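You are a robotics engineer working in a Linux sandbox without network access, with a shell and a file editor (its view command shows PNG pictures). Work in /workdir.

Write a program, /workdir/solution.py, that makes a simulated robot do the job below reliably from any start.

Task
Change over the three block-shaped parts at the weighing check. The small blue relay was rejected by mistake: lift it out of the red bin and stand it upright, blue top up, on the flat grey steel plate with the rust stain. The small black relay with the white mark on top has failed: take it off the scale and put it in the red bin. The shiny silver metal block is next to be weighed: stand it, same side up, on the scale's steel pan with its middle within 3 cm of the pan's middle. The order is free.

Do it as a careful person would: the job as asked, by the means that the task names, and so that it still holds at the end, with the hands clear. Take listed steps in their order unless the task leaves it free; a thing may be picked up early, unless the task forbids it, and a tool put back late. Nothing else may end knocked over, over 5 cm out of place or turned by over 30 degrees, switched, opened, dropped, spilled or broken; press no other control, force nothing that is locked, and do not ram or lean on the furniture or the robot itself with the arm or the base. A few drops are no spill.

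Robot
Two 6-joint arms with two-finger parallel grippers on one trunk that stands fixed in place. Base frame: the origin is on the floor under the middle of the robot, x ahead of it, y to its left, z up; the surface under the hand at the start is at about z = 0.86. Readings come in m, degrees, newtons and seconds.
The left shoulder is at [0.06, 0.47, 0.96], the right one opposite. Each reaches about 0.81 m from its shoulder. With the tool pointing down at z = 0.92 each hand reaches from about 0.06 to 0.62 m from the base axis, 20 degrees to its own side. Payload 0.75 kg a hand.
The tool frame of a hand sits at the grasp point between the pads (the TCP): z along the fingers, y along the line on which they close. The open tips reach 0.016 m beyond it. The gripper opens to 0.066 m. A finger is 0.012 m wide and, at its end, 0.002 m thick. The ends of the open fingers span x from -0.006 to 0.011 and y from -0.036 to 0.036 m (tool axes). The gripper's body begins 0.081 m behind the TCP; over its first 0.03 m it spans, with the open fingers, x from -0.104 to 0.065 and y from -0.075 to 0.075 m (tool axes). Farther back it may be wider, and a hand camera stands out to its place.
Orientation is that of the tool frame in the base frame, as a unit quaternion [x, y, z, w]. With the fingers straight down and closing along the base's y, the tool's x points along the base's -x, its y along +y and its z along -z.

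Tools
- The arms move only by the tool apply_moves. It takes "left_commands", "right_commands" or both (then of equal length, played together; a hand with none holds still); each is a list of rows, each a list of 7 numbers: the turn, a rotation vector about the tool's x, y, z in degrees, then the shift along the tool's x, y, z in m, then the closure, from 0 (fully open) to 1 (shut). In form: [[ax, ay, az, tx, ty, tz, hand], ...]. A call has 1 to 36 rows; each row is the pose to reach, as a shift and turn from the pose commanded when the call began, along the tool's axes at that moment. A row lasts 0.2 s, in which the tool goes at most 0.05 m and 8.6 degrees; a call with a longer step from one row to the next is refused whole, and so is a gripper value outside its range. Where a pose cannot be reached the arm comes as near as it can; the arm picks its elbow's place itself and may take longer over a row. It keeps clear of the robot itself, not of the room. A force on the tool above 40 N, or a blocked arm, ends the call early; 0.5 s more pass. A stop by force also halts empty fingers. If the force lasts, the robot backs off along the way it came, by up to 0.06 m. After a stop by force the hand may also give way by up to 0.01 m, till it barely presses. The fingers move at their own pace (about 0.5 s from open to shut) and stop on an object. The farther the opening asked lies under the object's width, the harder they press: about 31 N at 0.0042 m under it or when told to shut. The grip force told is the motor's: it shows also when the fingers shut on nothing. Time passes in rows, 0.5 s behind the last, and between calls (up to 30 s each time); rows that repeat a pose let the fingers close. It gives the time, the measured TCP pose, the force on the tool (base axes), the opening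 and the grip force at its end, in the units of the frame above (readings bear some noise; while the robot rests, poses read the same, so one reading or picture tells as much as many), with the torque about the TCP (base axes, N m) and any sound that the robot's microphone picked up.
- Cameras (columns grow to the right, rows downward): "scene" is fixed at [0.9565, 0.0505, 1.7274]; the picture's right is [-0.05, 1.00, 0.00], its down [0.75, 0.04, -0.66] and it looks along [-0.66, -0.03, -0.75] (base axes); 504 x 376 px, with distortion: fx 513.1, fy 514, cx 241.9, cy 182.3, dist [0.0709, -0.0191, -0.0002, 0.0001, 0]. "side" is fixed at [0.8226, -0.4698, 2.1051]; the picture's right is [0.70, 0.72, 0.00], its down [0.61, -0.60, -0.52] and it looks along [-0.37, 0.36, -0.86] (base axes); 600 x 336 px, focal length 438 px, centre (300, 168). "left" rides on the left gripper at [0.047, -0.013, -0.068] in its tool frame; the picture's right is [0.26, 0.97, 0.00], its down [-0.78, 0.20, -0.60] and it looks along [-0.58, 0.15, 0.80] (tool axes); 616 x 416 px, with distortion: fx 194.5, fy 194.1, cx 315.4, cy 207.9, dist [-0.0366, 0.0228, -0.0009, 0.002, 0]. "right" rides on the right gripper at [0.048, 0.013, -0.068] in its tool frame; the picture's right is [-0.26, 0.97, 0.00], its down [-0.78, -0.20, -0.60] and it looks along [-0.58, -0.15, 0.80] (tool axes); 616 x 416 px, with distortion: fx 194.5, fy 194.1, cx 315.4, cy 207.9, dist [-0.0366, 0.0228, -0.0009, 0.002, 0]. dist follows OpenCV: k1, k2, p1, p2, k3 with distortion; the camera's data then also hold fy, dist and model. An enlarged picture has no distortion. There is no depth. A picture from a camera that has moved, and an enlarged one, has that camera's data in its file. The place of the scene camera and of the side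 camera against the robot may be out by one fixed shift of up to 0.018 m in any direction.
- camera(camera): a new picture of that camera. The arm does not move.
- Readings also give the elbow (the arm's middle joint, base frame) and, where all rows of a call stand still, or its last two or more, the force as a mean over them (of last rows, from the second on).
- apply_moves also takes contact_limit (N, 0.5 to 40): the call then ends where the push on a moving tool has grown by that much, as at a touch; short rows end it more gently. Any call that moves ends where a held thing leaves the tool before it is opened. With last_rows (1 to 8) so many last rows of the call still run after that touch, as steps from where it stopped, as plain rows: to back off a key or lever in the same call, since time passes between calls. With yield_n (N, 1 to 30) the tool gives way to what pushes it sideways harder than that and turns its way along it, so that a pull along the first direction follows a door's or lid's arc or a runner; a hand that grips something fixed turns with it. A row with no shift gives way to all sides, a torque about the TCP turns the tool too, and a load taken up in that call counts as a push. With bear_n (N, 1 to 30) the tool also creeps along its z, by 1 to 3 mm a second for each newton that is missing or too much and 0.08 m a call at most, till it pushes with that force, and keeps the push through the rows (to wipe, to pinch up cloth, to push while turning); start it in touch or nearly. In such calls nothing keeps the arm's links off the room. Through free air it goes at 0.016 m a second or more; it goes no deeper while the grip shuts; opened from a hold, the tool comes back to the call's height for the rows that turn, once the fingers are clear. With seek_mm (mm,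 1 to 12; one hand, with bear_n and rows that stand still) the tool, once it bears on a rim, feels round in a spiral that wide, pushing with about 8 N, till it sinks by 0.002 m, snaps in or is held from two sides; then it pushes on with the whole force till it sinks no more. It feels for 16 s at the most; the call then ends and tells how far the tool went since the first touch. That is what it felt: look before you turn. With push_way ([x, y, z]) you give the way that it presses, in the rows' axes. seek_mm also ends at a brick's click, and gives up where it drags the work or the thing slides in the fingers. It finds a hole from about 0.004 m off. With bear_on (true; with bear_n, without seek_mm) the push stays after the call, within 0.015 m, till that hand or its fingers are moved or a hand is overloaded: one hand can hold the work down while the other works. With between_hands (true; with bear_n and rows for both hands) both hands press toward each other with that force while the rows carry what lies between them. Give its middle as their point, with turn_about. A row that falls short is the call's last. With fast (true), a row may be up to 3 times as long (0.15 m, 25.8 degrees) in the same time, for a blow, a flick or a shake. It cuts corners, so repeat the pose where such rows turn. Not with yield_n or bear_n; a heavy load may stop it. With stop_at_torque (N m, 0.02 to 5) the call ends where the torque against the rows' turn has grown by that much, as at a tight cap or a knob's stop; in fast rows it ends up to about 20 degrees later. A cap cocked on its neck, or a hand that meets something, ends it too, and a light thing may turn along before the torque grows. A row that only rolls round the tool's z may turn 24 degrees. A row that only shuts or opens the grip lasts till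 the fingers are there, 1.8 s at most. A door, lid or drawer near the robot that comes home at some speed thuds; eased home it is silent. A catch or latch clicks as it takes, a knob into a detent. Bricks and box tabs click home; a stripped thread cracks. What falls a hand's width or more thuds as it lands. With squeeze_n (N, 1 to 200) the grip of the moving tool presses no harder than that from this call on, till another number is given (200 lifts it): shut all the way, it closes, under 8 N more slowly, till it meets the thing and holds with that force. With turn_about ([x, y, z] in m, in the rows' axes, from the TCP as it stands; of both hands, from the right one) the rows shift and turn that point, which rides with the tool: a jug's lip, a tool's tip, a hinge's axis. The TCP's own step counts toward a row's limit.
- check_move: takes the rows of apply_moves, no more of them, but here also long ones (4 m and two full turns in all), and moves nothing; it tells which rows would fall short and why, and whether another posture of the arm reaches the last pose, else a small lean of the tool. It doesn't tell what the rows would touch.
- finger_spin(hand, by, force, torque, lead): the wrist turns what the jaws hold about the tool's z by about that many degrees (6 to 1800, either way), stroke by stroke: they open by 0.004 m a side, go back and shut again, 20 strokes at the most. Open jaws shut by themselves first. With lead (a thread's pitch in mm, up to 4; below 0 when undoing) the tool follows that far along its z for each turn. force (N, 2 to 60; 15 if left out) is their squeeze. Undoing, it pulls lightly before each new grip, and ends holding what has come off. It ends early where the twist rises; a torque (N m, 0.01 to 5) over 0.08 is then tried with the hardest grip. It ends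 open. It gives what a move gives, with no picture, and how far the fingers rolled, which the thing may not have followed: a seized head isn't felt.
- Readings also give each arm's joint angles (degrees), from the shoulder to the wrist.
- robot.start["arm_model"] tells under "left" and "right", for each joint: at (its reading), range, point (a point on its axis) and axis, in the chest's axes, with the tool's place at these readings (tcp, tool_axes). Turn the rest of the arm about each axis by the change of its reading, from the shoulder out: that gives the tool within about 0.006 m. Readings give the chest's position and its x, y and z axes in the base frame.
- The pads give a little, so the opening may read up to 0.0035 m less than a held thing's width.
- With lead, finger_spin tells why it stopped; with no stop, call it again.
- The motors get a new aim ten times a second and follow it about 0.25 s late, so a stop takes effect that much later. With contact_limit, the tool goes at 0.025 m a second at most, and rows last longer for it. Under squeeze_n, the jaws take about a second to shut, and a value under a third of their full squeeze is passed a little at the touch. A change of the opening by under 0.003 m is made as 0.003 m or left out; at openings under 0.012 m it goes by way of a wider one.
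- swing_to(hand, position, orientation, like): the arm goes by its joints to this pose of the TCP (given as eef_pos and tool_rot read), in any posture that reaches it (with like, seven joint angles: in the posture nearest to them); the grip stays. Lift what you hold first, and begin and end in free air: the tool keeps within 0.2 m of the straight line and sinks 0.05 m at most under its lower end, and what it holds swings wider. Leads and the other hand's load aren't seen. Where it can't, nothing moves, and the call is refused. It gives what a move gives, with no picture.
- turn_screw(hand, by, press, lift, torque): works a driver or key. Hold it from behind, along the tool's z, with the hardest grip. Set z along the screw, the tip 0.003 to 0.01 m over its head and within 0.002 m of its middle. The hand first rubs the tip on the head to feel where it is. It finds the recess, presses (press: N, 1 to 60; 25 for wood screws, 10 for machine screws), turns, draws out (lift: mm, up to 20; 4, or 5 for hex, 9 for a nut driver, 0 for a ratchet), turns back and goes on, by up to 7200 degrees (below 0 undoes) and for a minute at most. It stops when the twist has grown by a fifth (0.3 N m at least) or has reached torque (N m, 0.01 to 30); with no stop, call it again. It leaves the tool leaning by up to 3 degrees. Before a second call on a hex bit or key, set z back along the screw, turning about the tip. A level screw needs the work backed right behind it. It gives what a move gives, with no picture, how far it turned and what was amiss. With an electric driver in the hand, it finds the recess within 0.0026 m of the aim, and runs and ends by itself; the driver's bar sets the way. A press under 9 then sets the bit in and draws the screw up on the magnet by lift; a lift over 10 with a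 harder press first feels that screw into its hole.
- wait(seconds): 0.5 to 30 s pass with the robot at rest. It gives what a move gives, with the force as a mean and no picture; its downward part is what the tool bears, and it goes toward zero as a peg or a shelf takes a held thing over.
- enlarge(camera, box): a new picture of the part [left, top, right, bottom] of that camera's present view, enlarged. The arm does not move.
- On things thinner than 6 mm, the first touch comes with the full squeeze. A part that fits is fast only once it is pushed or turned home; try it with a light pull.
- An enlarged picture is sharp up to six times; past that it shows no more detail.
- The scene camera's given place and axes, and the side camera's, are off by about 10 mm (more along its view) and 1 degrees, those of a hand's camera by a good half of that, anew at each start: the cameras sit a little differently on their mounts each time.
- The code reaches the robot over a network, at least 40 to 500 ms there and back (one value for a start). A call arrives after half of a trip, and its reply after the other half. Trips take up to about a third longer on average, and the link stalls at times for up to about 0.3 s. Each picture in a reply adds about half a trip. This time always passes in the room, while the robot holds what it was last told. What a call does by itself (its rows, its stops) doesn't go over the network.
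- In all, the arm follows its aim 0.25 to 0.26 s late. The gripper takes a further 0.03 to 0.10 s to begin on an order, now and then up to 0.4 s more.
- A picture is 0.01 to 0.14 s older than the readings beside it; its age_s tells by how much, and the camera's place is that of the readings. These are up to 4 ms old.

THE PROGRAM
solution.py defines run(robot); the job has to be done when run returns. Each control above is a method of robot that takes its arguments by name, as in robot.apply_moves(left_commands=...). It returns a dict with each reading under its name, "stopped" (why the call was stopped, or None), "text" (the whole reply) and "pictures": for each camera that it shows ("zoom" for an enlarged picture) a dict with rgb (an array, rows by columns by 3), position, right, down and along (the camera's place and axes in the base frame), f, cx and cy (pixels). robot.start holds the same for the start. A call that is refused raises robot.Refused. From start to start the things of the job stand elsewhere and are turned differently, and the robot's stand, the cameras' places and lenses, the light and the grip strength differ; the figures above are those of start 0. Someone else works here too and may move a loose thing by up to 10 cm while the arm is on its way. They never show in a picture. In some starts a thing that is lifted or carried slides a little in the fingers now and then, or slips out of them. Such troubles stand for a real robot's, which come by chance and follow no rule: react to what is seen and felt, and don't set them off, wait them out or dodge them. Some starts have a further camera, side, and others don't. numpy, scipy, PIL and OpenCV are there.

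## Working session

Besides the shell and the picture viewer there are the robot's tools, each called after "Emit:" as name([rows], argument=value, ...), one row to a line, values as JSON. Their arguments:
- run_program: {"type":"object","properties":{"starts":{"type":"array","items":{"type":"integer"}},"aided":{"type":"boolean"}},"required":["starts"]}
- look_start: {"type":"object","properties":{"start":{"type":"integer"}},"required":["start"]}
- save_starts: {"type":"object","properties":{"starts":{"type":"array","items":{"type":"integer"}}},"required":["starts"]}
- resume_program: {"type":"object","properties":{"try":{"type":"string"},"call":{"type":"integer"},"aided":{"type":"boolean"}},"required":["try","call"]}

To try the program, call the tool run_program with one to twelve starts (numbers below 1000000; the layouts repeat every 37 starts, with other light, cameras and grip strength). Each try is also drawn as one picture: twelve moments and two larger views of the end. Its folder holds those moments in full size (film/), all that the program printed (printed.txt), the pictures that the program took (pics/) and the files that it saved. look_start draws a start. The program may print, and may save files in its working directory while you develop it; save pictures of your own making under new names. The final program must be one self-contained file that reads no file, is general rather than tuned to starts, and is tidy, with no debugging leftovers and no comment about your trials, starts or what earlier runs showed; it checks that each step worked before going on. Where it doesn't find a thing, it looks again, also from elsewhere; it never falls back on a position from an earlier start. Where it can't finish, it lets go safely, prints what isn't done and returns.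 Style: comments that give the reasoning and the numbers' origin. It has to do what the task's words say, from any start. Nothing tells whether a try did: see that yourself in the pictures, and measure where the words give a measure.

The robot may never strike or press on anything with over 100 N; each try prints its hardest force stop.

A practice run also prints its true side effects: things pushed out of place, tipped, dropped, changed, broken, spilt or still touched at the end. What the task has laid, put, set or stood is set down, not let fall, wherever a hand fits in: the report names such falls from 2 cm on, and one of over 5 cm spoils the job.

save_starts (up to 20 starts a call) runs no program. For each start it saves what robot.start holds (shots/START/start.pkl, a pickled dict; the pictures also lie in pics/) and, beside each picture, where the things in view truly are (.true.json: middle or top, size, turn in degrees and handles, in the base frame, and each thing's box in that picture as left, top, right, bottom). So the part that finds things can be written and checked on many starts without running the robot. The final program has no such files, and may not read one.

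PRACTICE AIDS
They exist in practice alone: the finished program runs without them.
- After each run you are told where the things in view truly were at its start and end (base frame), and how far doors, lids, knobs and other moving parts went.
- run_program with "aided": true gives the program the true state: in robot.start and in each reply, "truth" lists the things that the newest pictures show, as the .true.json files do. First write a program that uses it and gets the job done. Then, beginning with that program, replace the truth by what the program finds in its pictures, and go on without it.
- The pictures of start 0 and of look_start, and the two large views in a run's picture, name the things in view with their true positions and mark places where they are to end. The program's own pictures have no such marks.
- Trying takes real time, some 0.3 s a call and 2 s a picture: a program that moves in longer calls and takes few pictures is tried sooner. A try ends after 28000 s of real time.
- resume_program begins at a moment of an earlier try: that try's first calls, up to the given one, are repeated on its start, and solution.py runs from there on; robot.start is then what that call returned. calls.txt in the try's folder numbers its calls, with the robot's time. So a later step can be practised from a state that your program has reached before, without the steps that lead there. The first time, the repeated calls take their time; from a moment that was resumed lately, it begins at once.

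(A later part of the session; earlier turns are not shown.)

Emit:
resume_program(try="runs/052_start926", call=2, aided=true)

```text
start 926: the program ran to its end; ended at 22 s after 33 calls; force stops 0; side effects: none; picture: runs/065_start926/film.png
truly, at the start (base frame, m): skirted relay middle [0.45, 0.1, 0.887], turned -90.0 degrees; bare steel backing plate middle [0.352, 0.286, 0.865], turned -110.0 degrees; skirted relay middle [0.406, -0.226, 0.933], turned 2.0 degrees; red reject bin middle [0.49, 0.1, 0.922], turned -90.0 degrees; billet alloy block middle [0.288, 0.059, 0.883], turned -53.0 degrees; parts scale pan top [0.445, -0.21, 0.91], turned 180.0 degrees; scale power key middle [0.265, -0.27, 0.894], slid to -0.0 (shut 0.0, open 0.002); parts scale middle [0.41, -0.21, 0.885], turned 180.0 degrees; scale tare key middle [0.265, -0.32, 0.894], slid to -0.0 (shut 0.0, open 0.002)
truly, at the end (base frame, m): skirted relay middle [0.45, 0.1, 0.887], turned -90.0 degrees; bare steel backing plate middle [0.352, 0.286, 0.865], turned -110.0 degrees; skirted relay middle [0.406, -0.226, 0.933], turned 2.0 degrees; red reject bin middle [0.49, 0.1, 0.922], turned -90.0 degrees; billet alloy block middle [0.288, 0.059, 0.883], turned -53.0 degrees; parts scale pan top [0.445, -0.21, 0.91], turned 180.0 degrees; wire brush middle [0.3, 0.6, 0.88], turned -90.0 degrees; parts scale middle [0.41, -0.21, 0.885], turned 180.0 degrees; scale power key middle [0.265, -0.27, 0.894], slid to -0.0 (shut 0.0, open 0.002); sponge middle [0.535, 0.51, 0.876]; degreaser spray bottle middle [0.535, 0.67, 0.995], turned -90.0 degrees; scale tare key middle [0.265, -0.32, 0.894], slid to -0.0 (shut 0.0, open 0.002)
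truly, parts that move: scale power key slides from 0 (shut) to 2 (open) mm: -0 at the start, -0 to -0 on the way, -0 at the end; scale tare key slides from 0 (shut) to 2 (open) mm: -0 at the start, -0 to -0 on the way, -0 at the end
[0.288, 0.059, 0.883] -53.0 0
```

```bash
cd /workdir; cp final_v2.py solution.py; python3 -c "
import cv2,numpy as np
cv2.imwrite('v/a.png',np.vstack([cv2.imread('runs/065_start926/cmp.png'),cv2.imread('runs/064_start926/cmp.png')]))"
```

```text
(no output)
```

View /workdir/v/a.png

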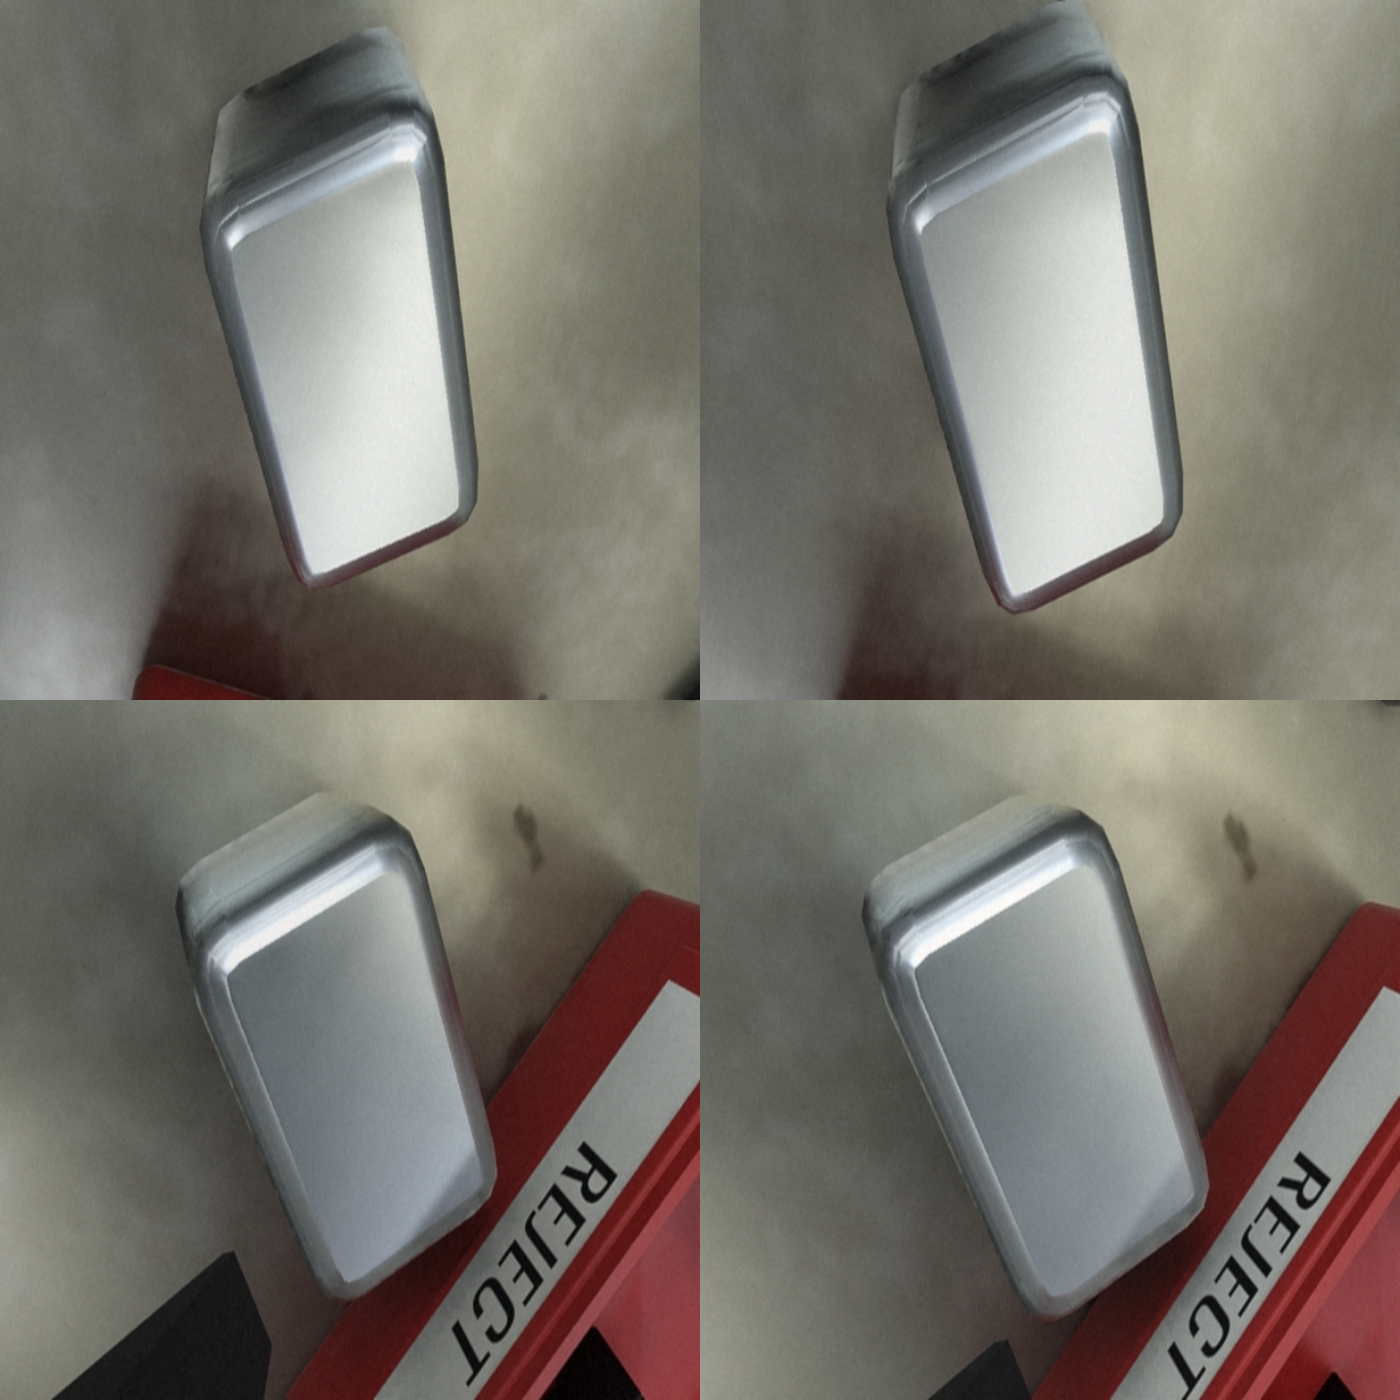

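```bash
cd /workdir; cmp solution.py final_v2.py && cmp solution.py runs/052_start926/solution.py && echo same
```

```text
same
```

Emit:
run_program(starts=[941,943,944,951,952,954,955,958,959,960])

```text
start 941: the program ran to its end; ended at 310 s after 180 calls; force stops 0; side effects: none; picture: runs/066_start941/film.png
truly, at the start (base frame, m): skirted relay middle [0.45, 0.15, 0.887], turned -90.0 degrees; bare steel backing plate middle [0.302, 0.329, 0.865], turned -172.0 degrees; skirted relay middle [0.326, -0.092, 0.933], turned 136.0 degrees; red reject bin middle [0.49, 0.15, 0.922], turned -90.0 degrees; billet alloy block middle [0.31, 0.106, 0.883], turned 66.0 degrees; parts scale pan top [0.445, -0.16, 0.91], turned -180.0 degrees; scale tare key middle [0.265, -0.27, 0.894], slid to -0.0 (shut 0.0, open 0.002); scale power key middle [0.265, -0.22, 0.894], slid to -0.0 (shut 0.0, open 0.002); parts scale middle [0.41, -0.16, 0.885], turned -180.0 degrees
truly, at the end (base frame, m): skirted relay middle [0.303, 0.328, 0.893], turned -105.0 degrees; bare steel backing plate middle [0.302, 0.329, 0.865], turned -172.0 degrees; skirted relay middle [0.458, 0.139, 0.887], turned 180.0 degrees; red reject bin middle [0.49, 0.15, 0.922], turned -90.0 degrees; billet alloy block middle [0.445, -0.16, 0.933], turned -29.0 degrees; parts scale pan top [0.445, -0.16, 0.91], turned -180.0 degrees; scale power key middle [0.265, -0.22, 0.894], slid to -0.0 (shut 0.0, open 0.002); parts scale middle [0.41, -0.16, 0.885], turned -180.0 degrees; scale tare key middle [0.265, -0.27, 0.894], slid to -0.0 (shut 0.0, open 0.002)
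truly, parts that move: scale tare key slides from 0 (shut) to 2 (open) mm: -0 at the start, -0 to -0 on the way, -0 at the end; scale power key slides from 0 (shut) to 2 (open) mm: -0 at the start, -0 to -0 on the way, -0 at the end
Planning anew: the silver block is not as planned for.

start 943: the program ran to its end; ended at 299 s after 178 calls; force stops 0; side effects: none; picture: runs/066_start943/film.png
truly, at the start (base frame, m): skirted relay middle [0.45, 0.2, 0.887], turned -90.0 degrees; bare steel backing plate middle [0.281, 0.388, 0.865], turned 108.0 degrees; skirted relay middle [0.335, -0.154, 0.933], turned -39.0 degrees; red reject bin middle [0.49, 0.2, 0.922], turned -90.0 degrees; billet alloy block middle [0.264, 0.132, 0.883], turned 46.0 degrees; parts scale pan top [0.445, -0.11, 0.91], turned -180.0 degrees; scale tare key middle [0.265, -0.22, 0.894], slid to -0.0 (shut 0.0, open 0.002); scale power key middle [0.265, -0.17, 0.894], slid to -0.0 (shut 0.0, open 0.002)
truly, at the end (base frame, m): skirted relay middle [0.283, 0.388, 0.893], turned -76.0 degrees; bare steel backing plate middle [0.281, 0.388, 0.865], turned 108.0 degrees; skirted relay middle [0.465, 0.181, 0.887], turned -90.0 degrees; red reject bin middle [0.49, 0.2, 0.922], turned -90.0 degrees; billet alloy block middle [0.446, -0.112, 0.933], turned 18.0 degrees; parts scale pan top [0.445, -0.11, 0.91], turned 180.0 degrees; scale power key middle [0.265, -0.17, 0.894], slid to -0.0 (shut 0.0, open 0.002); scale tare key middle [0.265, -0.22, 0.894], slid to -0.0 (shut 0.0, open 0.002); parts scale middle [0.41, -0.11, 0.885], turned 180.0 degrees; intake tube middle [0.716, -0.231, 0.911], turned -90.0 degrees
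truly, parts that move: scale tare key slides from 0 (shut) to 2 (open) mm: -0 at the start, -0 to -0 on the way, -0 at the end; scale power key slides from 0 (shut) to 2 (open) mm: -0 at the start, -0 to -0 on the way, -0 at the end
Planning anew: the black relay is not as planned for.
Planning anew: the silver block has slid down by 25 mm.

start 944: the program ran to its end; ended at 240 s after 144 calls; force stops 0; side effects: none; picture: runs/066_start944/film.png
truly, at the start (base frame, m): skirted relay middle [0.45, 0.1, 0.887], turned -90.0 degrees; bare steel backing plate middle [0.363, 0.316, 0.865], turned -151.0 degrees; skirted relay middle [0.391, -0.155, 0.933], turned 17.0 degrees; red reject bin middle [0.49, 0.1, 0.922], turned -90.0 degrees; billet alloy block middle [0.372, -0.013, 0.883], turned 91.0 degrees; parts scale pan top [0.445, -0.21, 0.91], turned -180.0 degrees; scale power key middle [0.265, -0.27, 0.894], slid to -0.0 (shut 0.0, open 0.002); parts scale middle [0.41, -0.21, 0.885], turned -180.0 degrees; scale tare key middle [0.265, -0.32, 0.894], slid to -0.0 (shut 0.0, open 0.002)
truly, at the end (base frame, m): skirted relay middle [0.367, 0.315, 0.893], turned -61.0 degrees; bare steel backing plate middle [0.363, 0.316, 0.865], turned -151.0 degrees; skirted relay middle [0.462, 0.088, 0.887], turned 90.0 degrees; red reject bin middle [0.49, 0.1, 0.922], turned -90.0 degrees; billet alloy block middle [0.444, -0.209, 0.933], turned 74.0 degrees; parts scale pan top [0.445, -0.21, 0.91], turned -180.0 degrees; scale power key middle [0.265, -0.27, 0.894], slid to -0.0 (shut 0.0, open 0.002); parts scale middle [0.41, -0.21, 0.885], turned -180.0 degrees; scale tare key middle [0.265, -0.32, 0.894], slid to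 -0.0 (shut 0.0, open 0.002); wire brush middle [0.3, 0.6, 0.88], turned -90.0 degrees
truly, parts that move: scale power key slides from 0 (shut) to 2 (open) mm: -0 at the start, -0 to -0 on the way, -0 at the end; scale tare key slides from 0 (shut) to 2 (open) mm: -0 at the start, -0 to -0 on the way, -0 at the end; degreaser spray bottle trigger turns from 0 (shut) to 20 (open) degrees: -0 at the start, -0 to -0 on the way, -0 at the end

start 951: the program ran to its end; ended at 240 s after 162 calls; force stops 0; side effects: none; picture: runs/066_start951/film.png
truly, at the start (base frame, m): skirted relay middle [0.45, 0.15, 0.887], turned -90.0 degrees; bare steel backing plate middle [0.337, 0.367, 0.865], turned 51.0 degrees; skirted relay middle [0.366, -0.126, 0.933], turned 87.0 degrees; red reject bin middle [0.49, 0.15, 0.922], turned -90.0 degrees; billet alloy block middle [0.288, 0.037, 0.883], turned -8.0 degrees; parts scale pan top [0.445, -0.16, 0.91], turned -180.0 degrees; scale tare key middle [0.265, -0.27, 0.894], slid to -0.0 (shut 0.0, open 0.002); scale power key middle [0.265, -0.22, 0.894], slid to -0.0 (shut 0.0, open 0.002); parts scale middle [0.41, -0.16, 0.885], turned -180.0 degrees
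truly, at the end (base frame, m): skirted relay middle [0.338, 0.366, 0.893], turned -106.0 degrees; bare steel backing plate middle [0.337, 0.367, 0.865], turned 51.0 degrees; skirted relay middle [0.46, 0.148, 0.887], turned 179.0 degrees; red reject bin middle [0.49, 0.15, 0.922], turned -90.0 degrees; billet alloy block middle [0.445, -0.161, 0.933], turned -14.0 degrees; parts scale pan top [0.445, -0.16, 0.91], turned -180.0 degrees; scale power key middle [0.265, -0.22, 0.894], slid to -0.0 (shut 0.0, open 0.002); parts scale middle [0.41, -0.16, 0.885], turned -180.0 degrees; scale tare key middle [0.265, -0.27, 0.894], slid to -0.0 (shut 0.0, open 0.002); intake tube middle [0.716, -0.281, 0.911], turned -90.0 degrees
truly, parts that move: scale tare key slides from 0 (shut) to 2 (open) mm: -0 at the start, -0 to -0 on the way, -0 at the end; scale power key slides from 0 (shut) to 2 (open) mm: -0 at the start, -0 to -0 on the way, -0 at the end; degreaser spray bottle trigger turns from 0 (shut) to 20 (open) degrees: -0 at the start, -0 to -0 on the way, -0 at the end
Planning anew: the silver block is not as planned for.

start 952: the program ran to its end; ended at 259 s after 177 calls; force stops 0; side effects: none; picture: runs/066_start952/film.png
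truly, at the start (base frame, m): skirted relay middle [0.45, 0.1, 0.887], turned -90.0 degrees; bare steel backing plate middle [0.281, 0.219, 0.865], turned -104.0 degrees; skirted relay middle [0.33, -0.158, 0.933], turned -18.0 degrees; red reject bin middle [0.49, 0.1, 0.922], turned -90.0 degrees; billet alloy block middle [0.304, 0.066, 0.883], turned 74.0 degrees; parts scale pan top [0.445, -0.21, 0.91], turned -180.0 degrees; scale power key middle [0.265, -0.27, 0.894], slid to -0.0 (shut 0.0, open 0.002); parts scale middle [0.41, -0.21, 0.885], turned -180.0 degrees; scale tare key middle [0.265, -0.32, 0.894], slid to -0.0 (shut 0.0, open 0.002)
truly, at the end (base frame, m): skirted relay middle [0.282, 0.222, 0.893], turned -120.0 degrees; bare steel backing plate middle [0.281, 0.219, 0.865], turned -104.0 degrees; skirted relay middle [0.462, 0.089, 0.887], turned -1.0 degrees; red reject bin middle [0.49, 0.1, 0.922], turned -90.0 degrees; billet alloy block middle [0.446, -0.21, 0.933], turned 31.0 degrees; parts scale pan top [0.445, -0.21, 0.91], turned 180.0 degrees; scale power key middle [0.265, -0.27, 0.894], slid to -0.0 (shut 0.0, open 0.002); parts scale middle [0.41, -0.21, 0.885], turned 180.0 degrees; scale tare key middle [0.265, -0.32, 0.894], slid to -0.0 (shut 0.0, open 0.002); wire brush middle [0.3, 0.6, 0.88], turned -90.0 degrees
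truly, parts that move: scale power key slides from 0 (shut) to 2 (open) mm: -0 at the start, -0 to -0 on the way, -0 at the end; scale tare key slides from 0 (shut) to 2 (open) mm: -0 at the start, -0 to -0 on the way, -0 at the end

start 954: the program ran to its end; ended at 234 s after 151 calls; force stops 0; side effects: none; picture: runs/066_start954/film.png
truly, at the start (base frame, m): skirted relay middle [0.45, 0.05, 0.887], turned -90.0 degrees; bare steel backing plate middle [0.293, 0.193, 0.865], turned 104.0 degrees; skirted relay middle [0.424, -0.249, 0.933], turned -159.0 degrees; red reject bin middle [0.49, 0.05, 0.922], turned -90.0 degrees; billet alloy block middle [0.295, -0.038, 0.883], turned 175.0 degrees; parts scale pan top [0.445, -0.26, 0.91], turned -180.0 degrees; wire brush middle [0.3, 0.55, 0.88], turned -90.0 degrees; degreaser spray bottle trigger middle [0.535, 0.657, 1.085], turned to -0.0 degrees (shut 0.0, open 20.0); scale power key middle [0.265, -0.32, 0.894], slid to -0.0 (shut 0.0, open 0.002); degreaser spray bottle middle [0.535, 0.62, 0.995], turned -90.0 degrees; parts scale middle [0.41, -0.26, 0.885], turned -180.0 degrees; scale tare key middle [0.265, -0.37, 0.894], slid to -0.0 (shut 0.0, open 0.002); sponge middle [0.535, 0.46, 0.876]
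truly, at the end (base frame, m): skirted relay middle [0.294, 0.195, 0.893], turned -121.0 degrees; bare steel backing plate middle [0.293, 0.193, 0.865], turned 104.0 degrees; skirted relay middle [0.461, 0.039, 0.887], turned 90.0 degrees; red reject bin middle [0.49, 0.05, 0.922], turned -90.0 degrees; billet alloy block middle [0.446, -0.261, 0.933], turned 137.0 degrees; parts scale pan top [0.445, -0.26, 0.91], turned -180.0 degrees; parts scale middle [0.41, -0.26, 0.885], turned -180.0 degrees; scale power key middle [0.265, -0.32, 0.894], slid to -0.0 (shut 0.0, open 0.002); scale tare key middle [0.265, -0.37, 0.894], slid to -0.0 (shut 0.0, open 0.002); wire brush middle [0.3, 0.55, 0.88], turned -90.0 degrees; sponge middle [0.535, 0.46, 0.876]
truly, parts that move: degreaser spray bottle trigger turns from 0 (shut) to 20 (open) degrees: -0 at the start, -0 to -0 on the way, -0 at the end; scale power key slides from 0 (shut) to 2 (open) mm: -0 at the start, -0 to -0 on the way, -0 at the end; scale tare key slides from 0 (shut) to 2 (open) mm: -0 at the start, -0 to -0 on the way, -0 at the end
Planning anew: the black relay is not where it was.
Planning anew: the silver block has slid down by 22 mm.

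start 955: the program ran to its end; ended at 214 s after 152 calls; force stops 0; side effects: none; picture: runs/066_start955/film.png
truly, at the start (base frame, m): skirted relay middle [0.45, 0.15, 0.887], turned -90.0 degrees; bare steel backing plate middle [0.284, 0.228, 0.865], turned -94.0 degrees; skirted relay middle [0.421, -0.088, 0.933], turned 167.0 degrees; red reject bin middle [0.49, 0.15, 0.922], turned -90.0 degrees; billet alloy block middle [0.265, 0.063, 0.883], turned 56.0 degrees; parts scale pan top [0.445, -0.16, 0.91], turned -180.0 degrees; scale tare key middle [0.265, -0.27, 0.894], slid to -0.0 (shut 0.0, open 0.002); scale power key middle [0.265, -0.22, 0.894], slid to -0.0 (shut 0.0, open 0.002); parts scale middle [0.41, -0.16, 0.885], turned -180.0 degrees
truly, at the end (base frame, m): skirted relay middle [0.285, 0.228, 0.893], turned -150.0 degrees; bare steel backing plate middle [0.284, 0.228, 0.865], turned -94.0 degrees; skirted relay middle [0.463, 0.148, 0.887], turned -179.0 degrees; red reject bin middle [0.49, 0.15, 0.922], turned -90.0 degrees; billet alloy block middle [0.45, -0.163, 0.933], turned 32.0 degrees; parts scale pan top [0.445, -0.16, 0.91], turned -180.0 degrees; scale power key middle [0.265, -0.22, 0.894], slid to -0.0 (shut 0.0, open 0.002); scale tare key middle [0.265, -0.27, 0.894], slid to -0.0 (shut 0.0, open 0.002); parts scale middle [0.41, -0.16, 0.885], turned -180.0 degrees
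truly, parts that move: scale tare key slides from 0 (shut) to 2 (open) mm: -0 at the start, -0 to -0 on the way, -0 at the end; scale power key slides from 0 (shut) to 2 (open) mm: -0 at the start, -0 to -0 on the way, -0 at the end; degreaser spray bottle trigger turns from 0 (shut) to 20 (open) degrees: -0 at the start, -0 to -0 on the way, -0 at the end

start 958: the program ran to its end; ended at 207 s after 146 calls; force stops 0; side effects: none; picture: runs/066_start958/film.png
truly, at the start (base frame, m): skirted relay middle [0.45, 0.15, 0.887], turned -90.0 degrees; bare steel backing plate middle [0.377, 0.32, 0.865], turned -10.0 degrees; skirted relay middle [0.41, -0.097, 0.933], turned -44.0 degrees; red reject bin middle [0.49, 0.15, 0.922], turned -90.0 degrees; billet alloy block middle [0.238, 0.131, 0.883], turned 173.0 degrees; parts scale pan top [0.445, -0.16, 0.91], turned -180.0 degrees; scale tare key middle [0.265, -0.27, 0.894], slid to -0.0 (shut 0.0, open 0.002); scale power key middle [0.265, -0.22, 0.894], slid to -0.0 (shut 0.0, open 0.002); parts scale middle [0.41, -0.16, 0.885], turned -180.0 degrees
truly, at the end (base frame, m): skirted relay middle [0.378, 0.321, 0.893], turned -104.0 degrees; bare steel backing plate middle [0.377, 0.32, 0.865], turned -10.0 degrees; skirted relay middle [0.461, 0.13, 0.887], turned -179.0 degrees; red reject bin middle [0.49, 0.15, 0.922], turned -90.0 degrees; billet alloy block middle [0.447, -0.161, 0.933], turned 137.0 degrees; parts scale pan top [0.445, -0.16, 0.91], turned -180.0 degrees; scale power key middle [0.265, -0.22, 0.894], slid to -0.0 (shut 0.0, open 0.002); parts scale middle [0.41, -0.16, 0.885], turned -180.0 degrees; scale tare key middle [0.265, -0.27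, 0.894], slid to -0.0 (shut 0.0, open 0.002)
truly, parts that move: scale tare key slides from 0 (shut) to 2 (open) mm: -0 at the start, -0 to -0 on the way, -0 at the end; scale power key slides from 0 (shut) to 2 (open) mm: -0 at the start, -0 to -0 on the way, -0 at the end; degreaser spray bottle trigger turns from 0 (shut) to 20 (open) degrees: -0 at the start, -0 to -0 on the way, -0 at the end

start 959: the program ran to its end; ended at 258 s after 183 calls; force stops 0; side effects: none; picture: runs/066_start959/film.png
truly, at the start (base frame, m): skirted relay middle [0.45, 0.2, 0.887], turned -90.0 degrees; bare steel backing plate middle [0.362, 0.426, 0.865], turned -31.0 degrees; skirted relay middle [0.381, -0.062, 0.933], turned 156.0 degrees; red reject bin middle [0.49, 0.2, 0.922], turned -90.0 degrees; billet alloy block middle [0.323, 0.264, 0.883], turned 36.0 degrees; parts scale pan top [0.445, -0.11, 0.91], turned -180.0 degrees; scale tare key middle [0.265, -0.22, 0.894], slid to -0.0 (shut 0.0, open 0.002); scale power key middle [0.265, -0.17, 0.894], slid to -0.0 (shut 0.0, open 0.002)
truly, at the end (base frame, m): skirted relay middle [0.364, 0.423, 0.893], turned -89.0 degrees; bare steel backing plate middle [0.362, 0.426, 0.865], turned -31.0 degrees; skirted relay middle [0.464, 0.179, 0.887], turned -179.0 degrees; red reject bin middle [0.49, 0.2, 0.922], turned -90.0 degrees; billet alloy block middle [0.446, -0.108, 0.933], turned -13.0 degrees; parts scale pan top [0.445, -0.11, 0.91], turned 180.0 degrees; scale power key middle [0.265, -0.17, 0.894], slid to -0.0 (shut 0.0, open 0.002); scale tare key middle [0.265, -0.22, 0.894], slid to -0.0 (shut 0.0, open 0.002); parts scale middle [0.41, -0.11, 0.885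], turned 180.0 degrees; intake tube middle [0.716, -0.231, 0.911], turned -90.0 degrees
truly, parts that move: scale tare key slides from 0 (shut) to 2 (open) mm: -0 at the start, -0 to -0 on the way, -0 at the end; scale power key slides from 0 (shut) to 2 (open) mm: -0 at the start, -0 to -0 on the way, -0 at the end
Planning anew: the black relay is not where it was.

start 960: the program ran to its end; ended at 251 s after 145 calls; force stops 0; side effects: none; picture: runs/066_start960/film.png
truly, at the start (base frame, m): skirted relay middle [0.45, 0.15, 0.887], turned -90.0 degrees; bare steel backing plate middle [0.332, 0.333, 0.865], turned 109.0 degrees; skirted relay middle [0.42, -0.244, 0.933], turned 170.0 degrees; red reject bin middle [0.49, 0.15, 0.922], turned -90.0 degrees; billet alloy block middle [0.264, 0.049, 0.883], turned -163.0 degrees; parts scale pan top [0.445, -0.16, 0.91], turned -180.0 degrees; scale tare key middle [0.265, -0.27, 0.894], slid to -0.0 (shut 0.0, open 0.002); scale power key middle [0.265, -0.22, 0.894], slid to -0.0 (shut 0.0, open 0.002); parts scale middle [0.41, -0.16, 0.885], turned -180.0 degrees
truly, at the end (base frame, m): skirted relay middle [0.331, 0.332, 0.893], turned -105.0 degrees; bare steel backing plate middle [0.332, 0.333, 0.865], turned 109.0 degrees; skirted relay middle [0.461, 0.151, 0.887], turned -180.0 degrees; red reject bin middle [0.49, 0.15, 0.922], turned -90.0 degrees; billet alloy block middle [0.448, -0.157, 0.933], turned 167.0 degrees; parts scale pan top [0.445, -0.16, 0.91], turned -180.0 degrees; scale power key middle [0.265, -0.22, 0.894], slid to -0.0 (shut 0.0, open 0.002); parts scale middle [0.41, -0.16, 0.885], turned -180.0 degrees; scale tare key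 middle [0.265, -0.27, 0.894], slid to -0.0 (shut 0.0, open 0.002)
truly, parts that move: scale tare key slides from 0 (shut) to 2 (open) mm: -0 at the start, -0 to -0 on the way, -0 at the end; scale power key slides from 0 (shut) to 2 (open) mm: -0 at the start, -0 to -0 on the way, -0 at the end; degreaser spray bottle trigger turns from 0 (shut) to 20 (open) degrees: -0 at the start, -0 to -0 on the way, -0 at the end
```

```bash
cd /workdir && cmp solution.py final_v2.py && echo same && wc -l solution.py && ls -d runs/066_* && ls runs/066_*941*/ runs/066_*941*/film 2>/dev/null | head -50
```

```text
same
1825 solution.py
runs/066_start941
runs/066_start943
runs/066_start944
runs/066_start951
runs/066_start952
runs/066_start954
runs/066_start955
runs/066_start958
runs/066_start959
runs/066_start960
runs/066_start941/:
calls.txt
film
film.png
pics
printed.txt
solution.py

runs/066_start941/film:
00_0s.png
01_32s.png
02_51s.png
03_76s.png
04_93s.png
05_117s.png
06_139s.png
07_166s.png
08_200s.png
09_240s.png
10_284s.png
11_310s.png
```

```bash
cd /workdir && python3 -c "
from PIL import Image, ImageDraw
import glob
ims=[]
for d in sorted(glob.glob('runs/066_*')):
    f=sorted(glob.glob(d+'/film/11_*.png'))[0]
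    im=Image.open(f).convert('RGB'); print(d, im.size)
    ImageDraw.Draw(im).text((5,5),d[-3:],fill=(255,255,0))
    ims.append(im)
w,h=ims[0].size
M=Image.new('RGB',(w*4,h*3))
for i,im in enumerate(ims): M.paste(im.resize((w,h)),((i%4)*w,(i//4)*h))
M.save('/tmp/m066.png'); print(M.size)
"; for d in runs/066_*; do cmp $d/solution.py solution.py; echo $d; tail -n 3 $d/printed.txt; done
```

```text
runs/066_start941 (640, 400)
runs/066_start943 (640, 400)
runs/066_start944 (640, 400)
runs/066_start951 (640, 400)
runs/066_start952 (640, 400)
runs/066_start954 (640, 400)
runs/066_start955 (640, 400)
runs/066_start958 (640, 400)
runs/066_start959 (640, 400)
runs/066_start960 (640, 400)
(2560, 1200)
runs/066_start941
Planning anew: the silver block is not as planned for.
runs/066_start943
Planning anew: the black relay is not as planned for.
Planning anew: the silver block has slid down by 25 mm.
runs/066_start944
runs/066_start951
Planning anew: the silver block is not as planned for.
runs/066_start952
runs/066_start954
Planning anew: the black relay is not where it was.
Planning anew: the silver block has slid down by 22 mm.
runs/066_start955
runs/066_start958
runs/066_start959
Planning anew: the black relay is not where it was.
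runs/066_start960
```

View /tmp/m066.png

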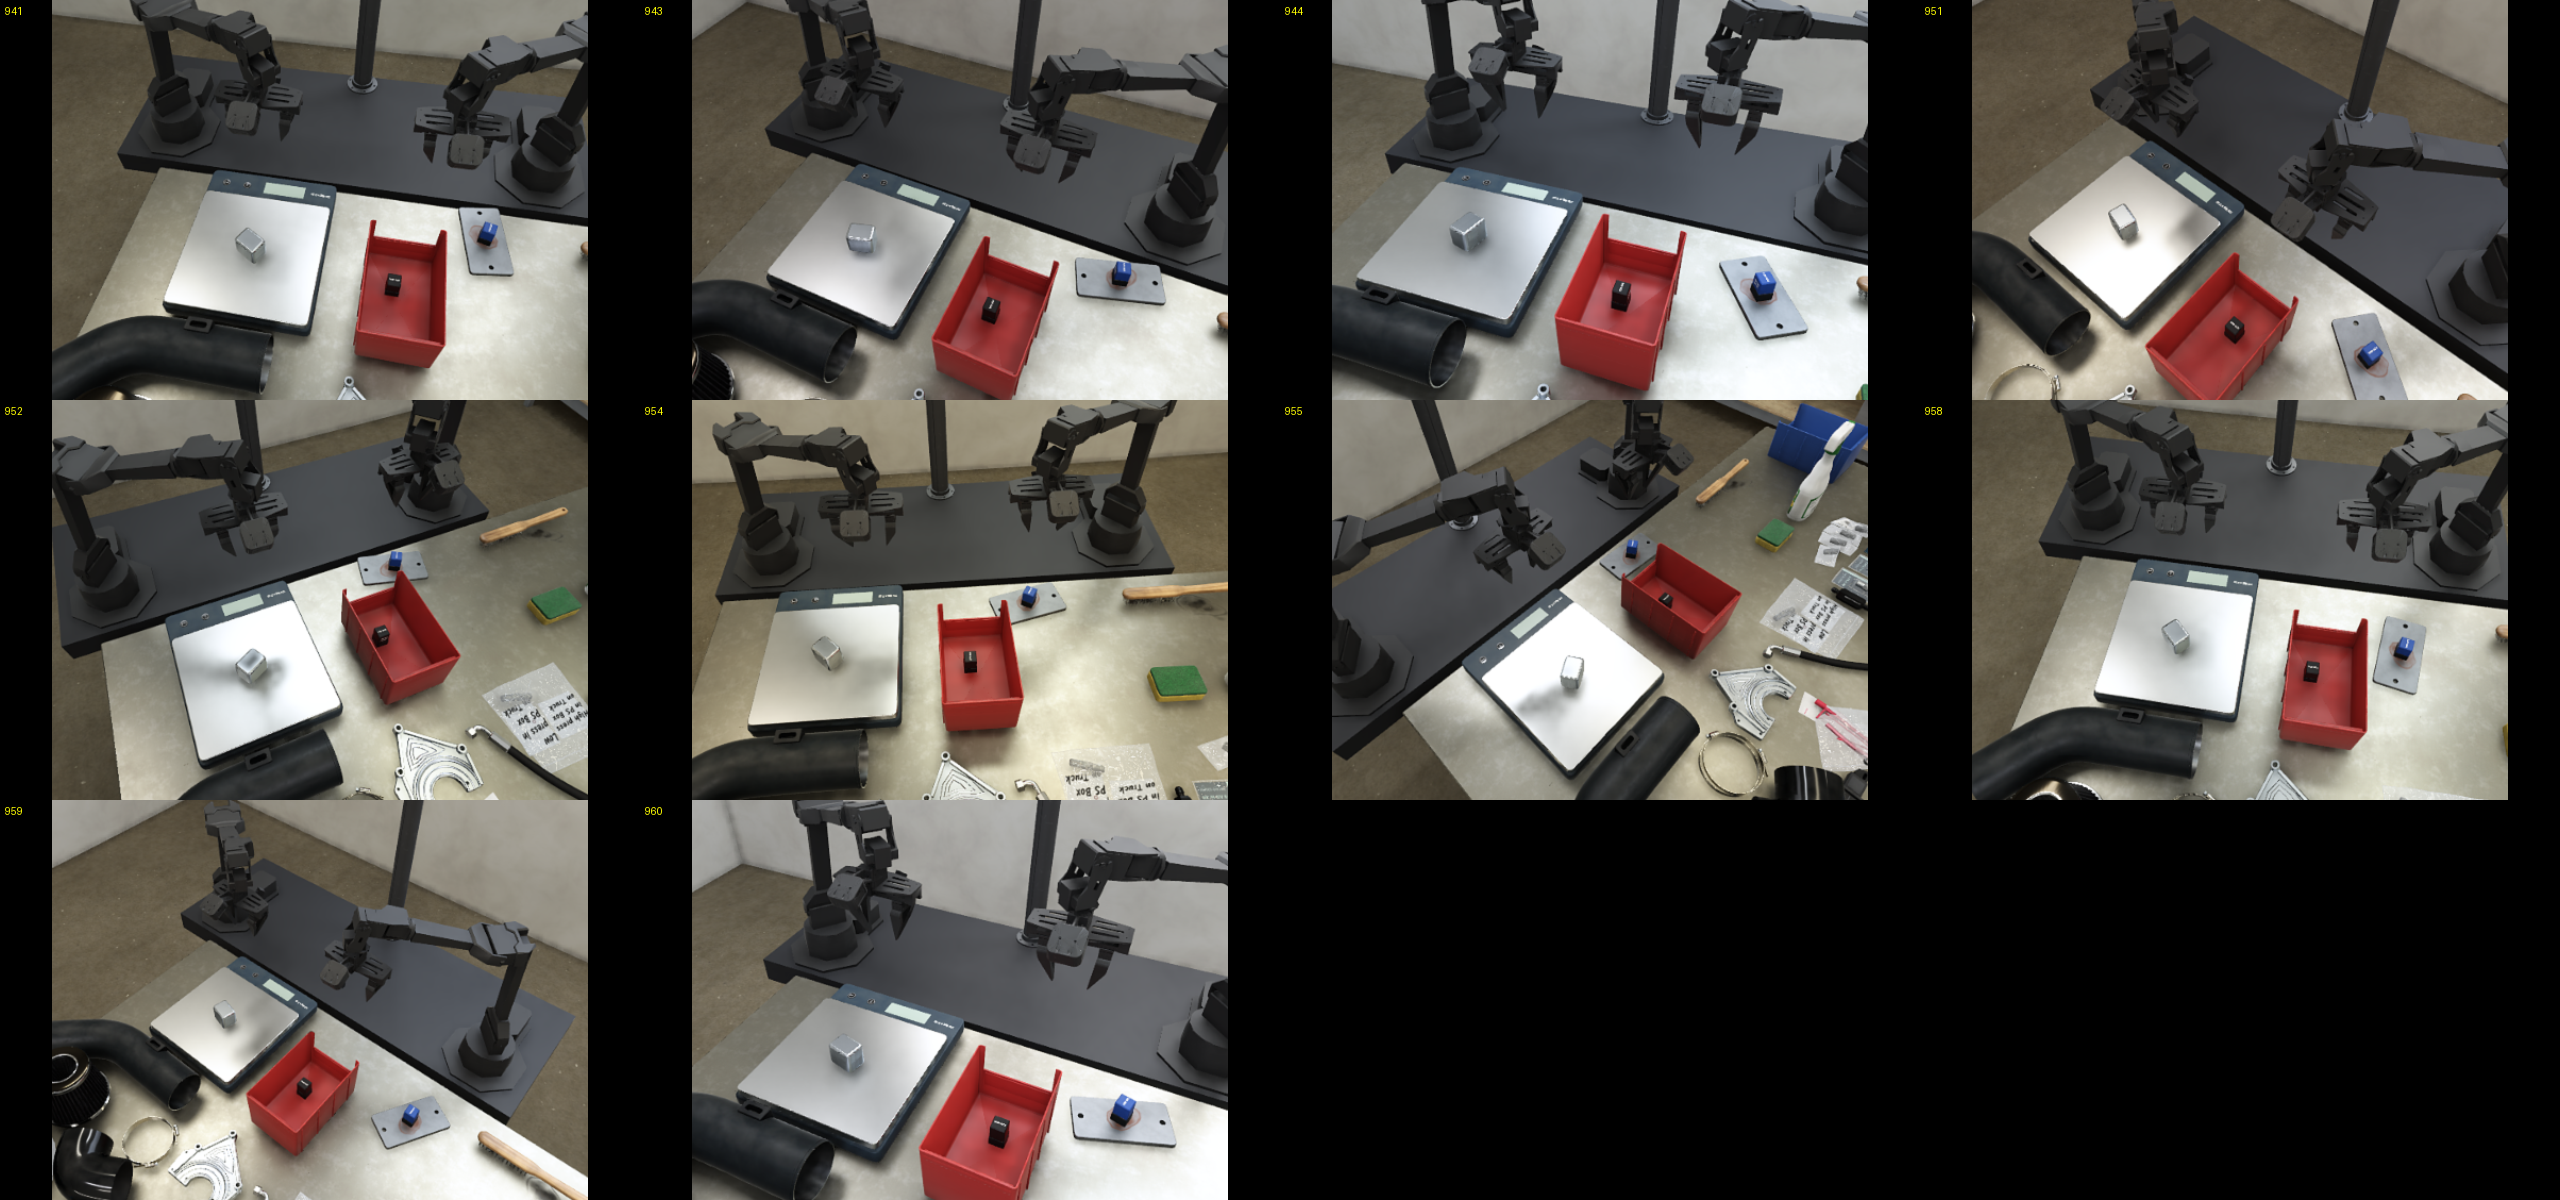

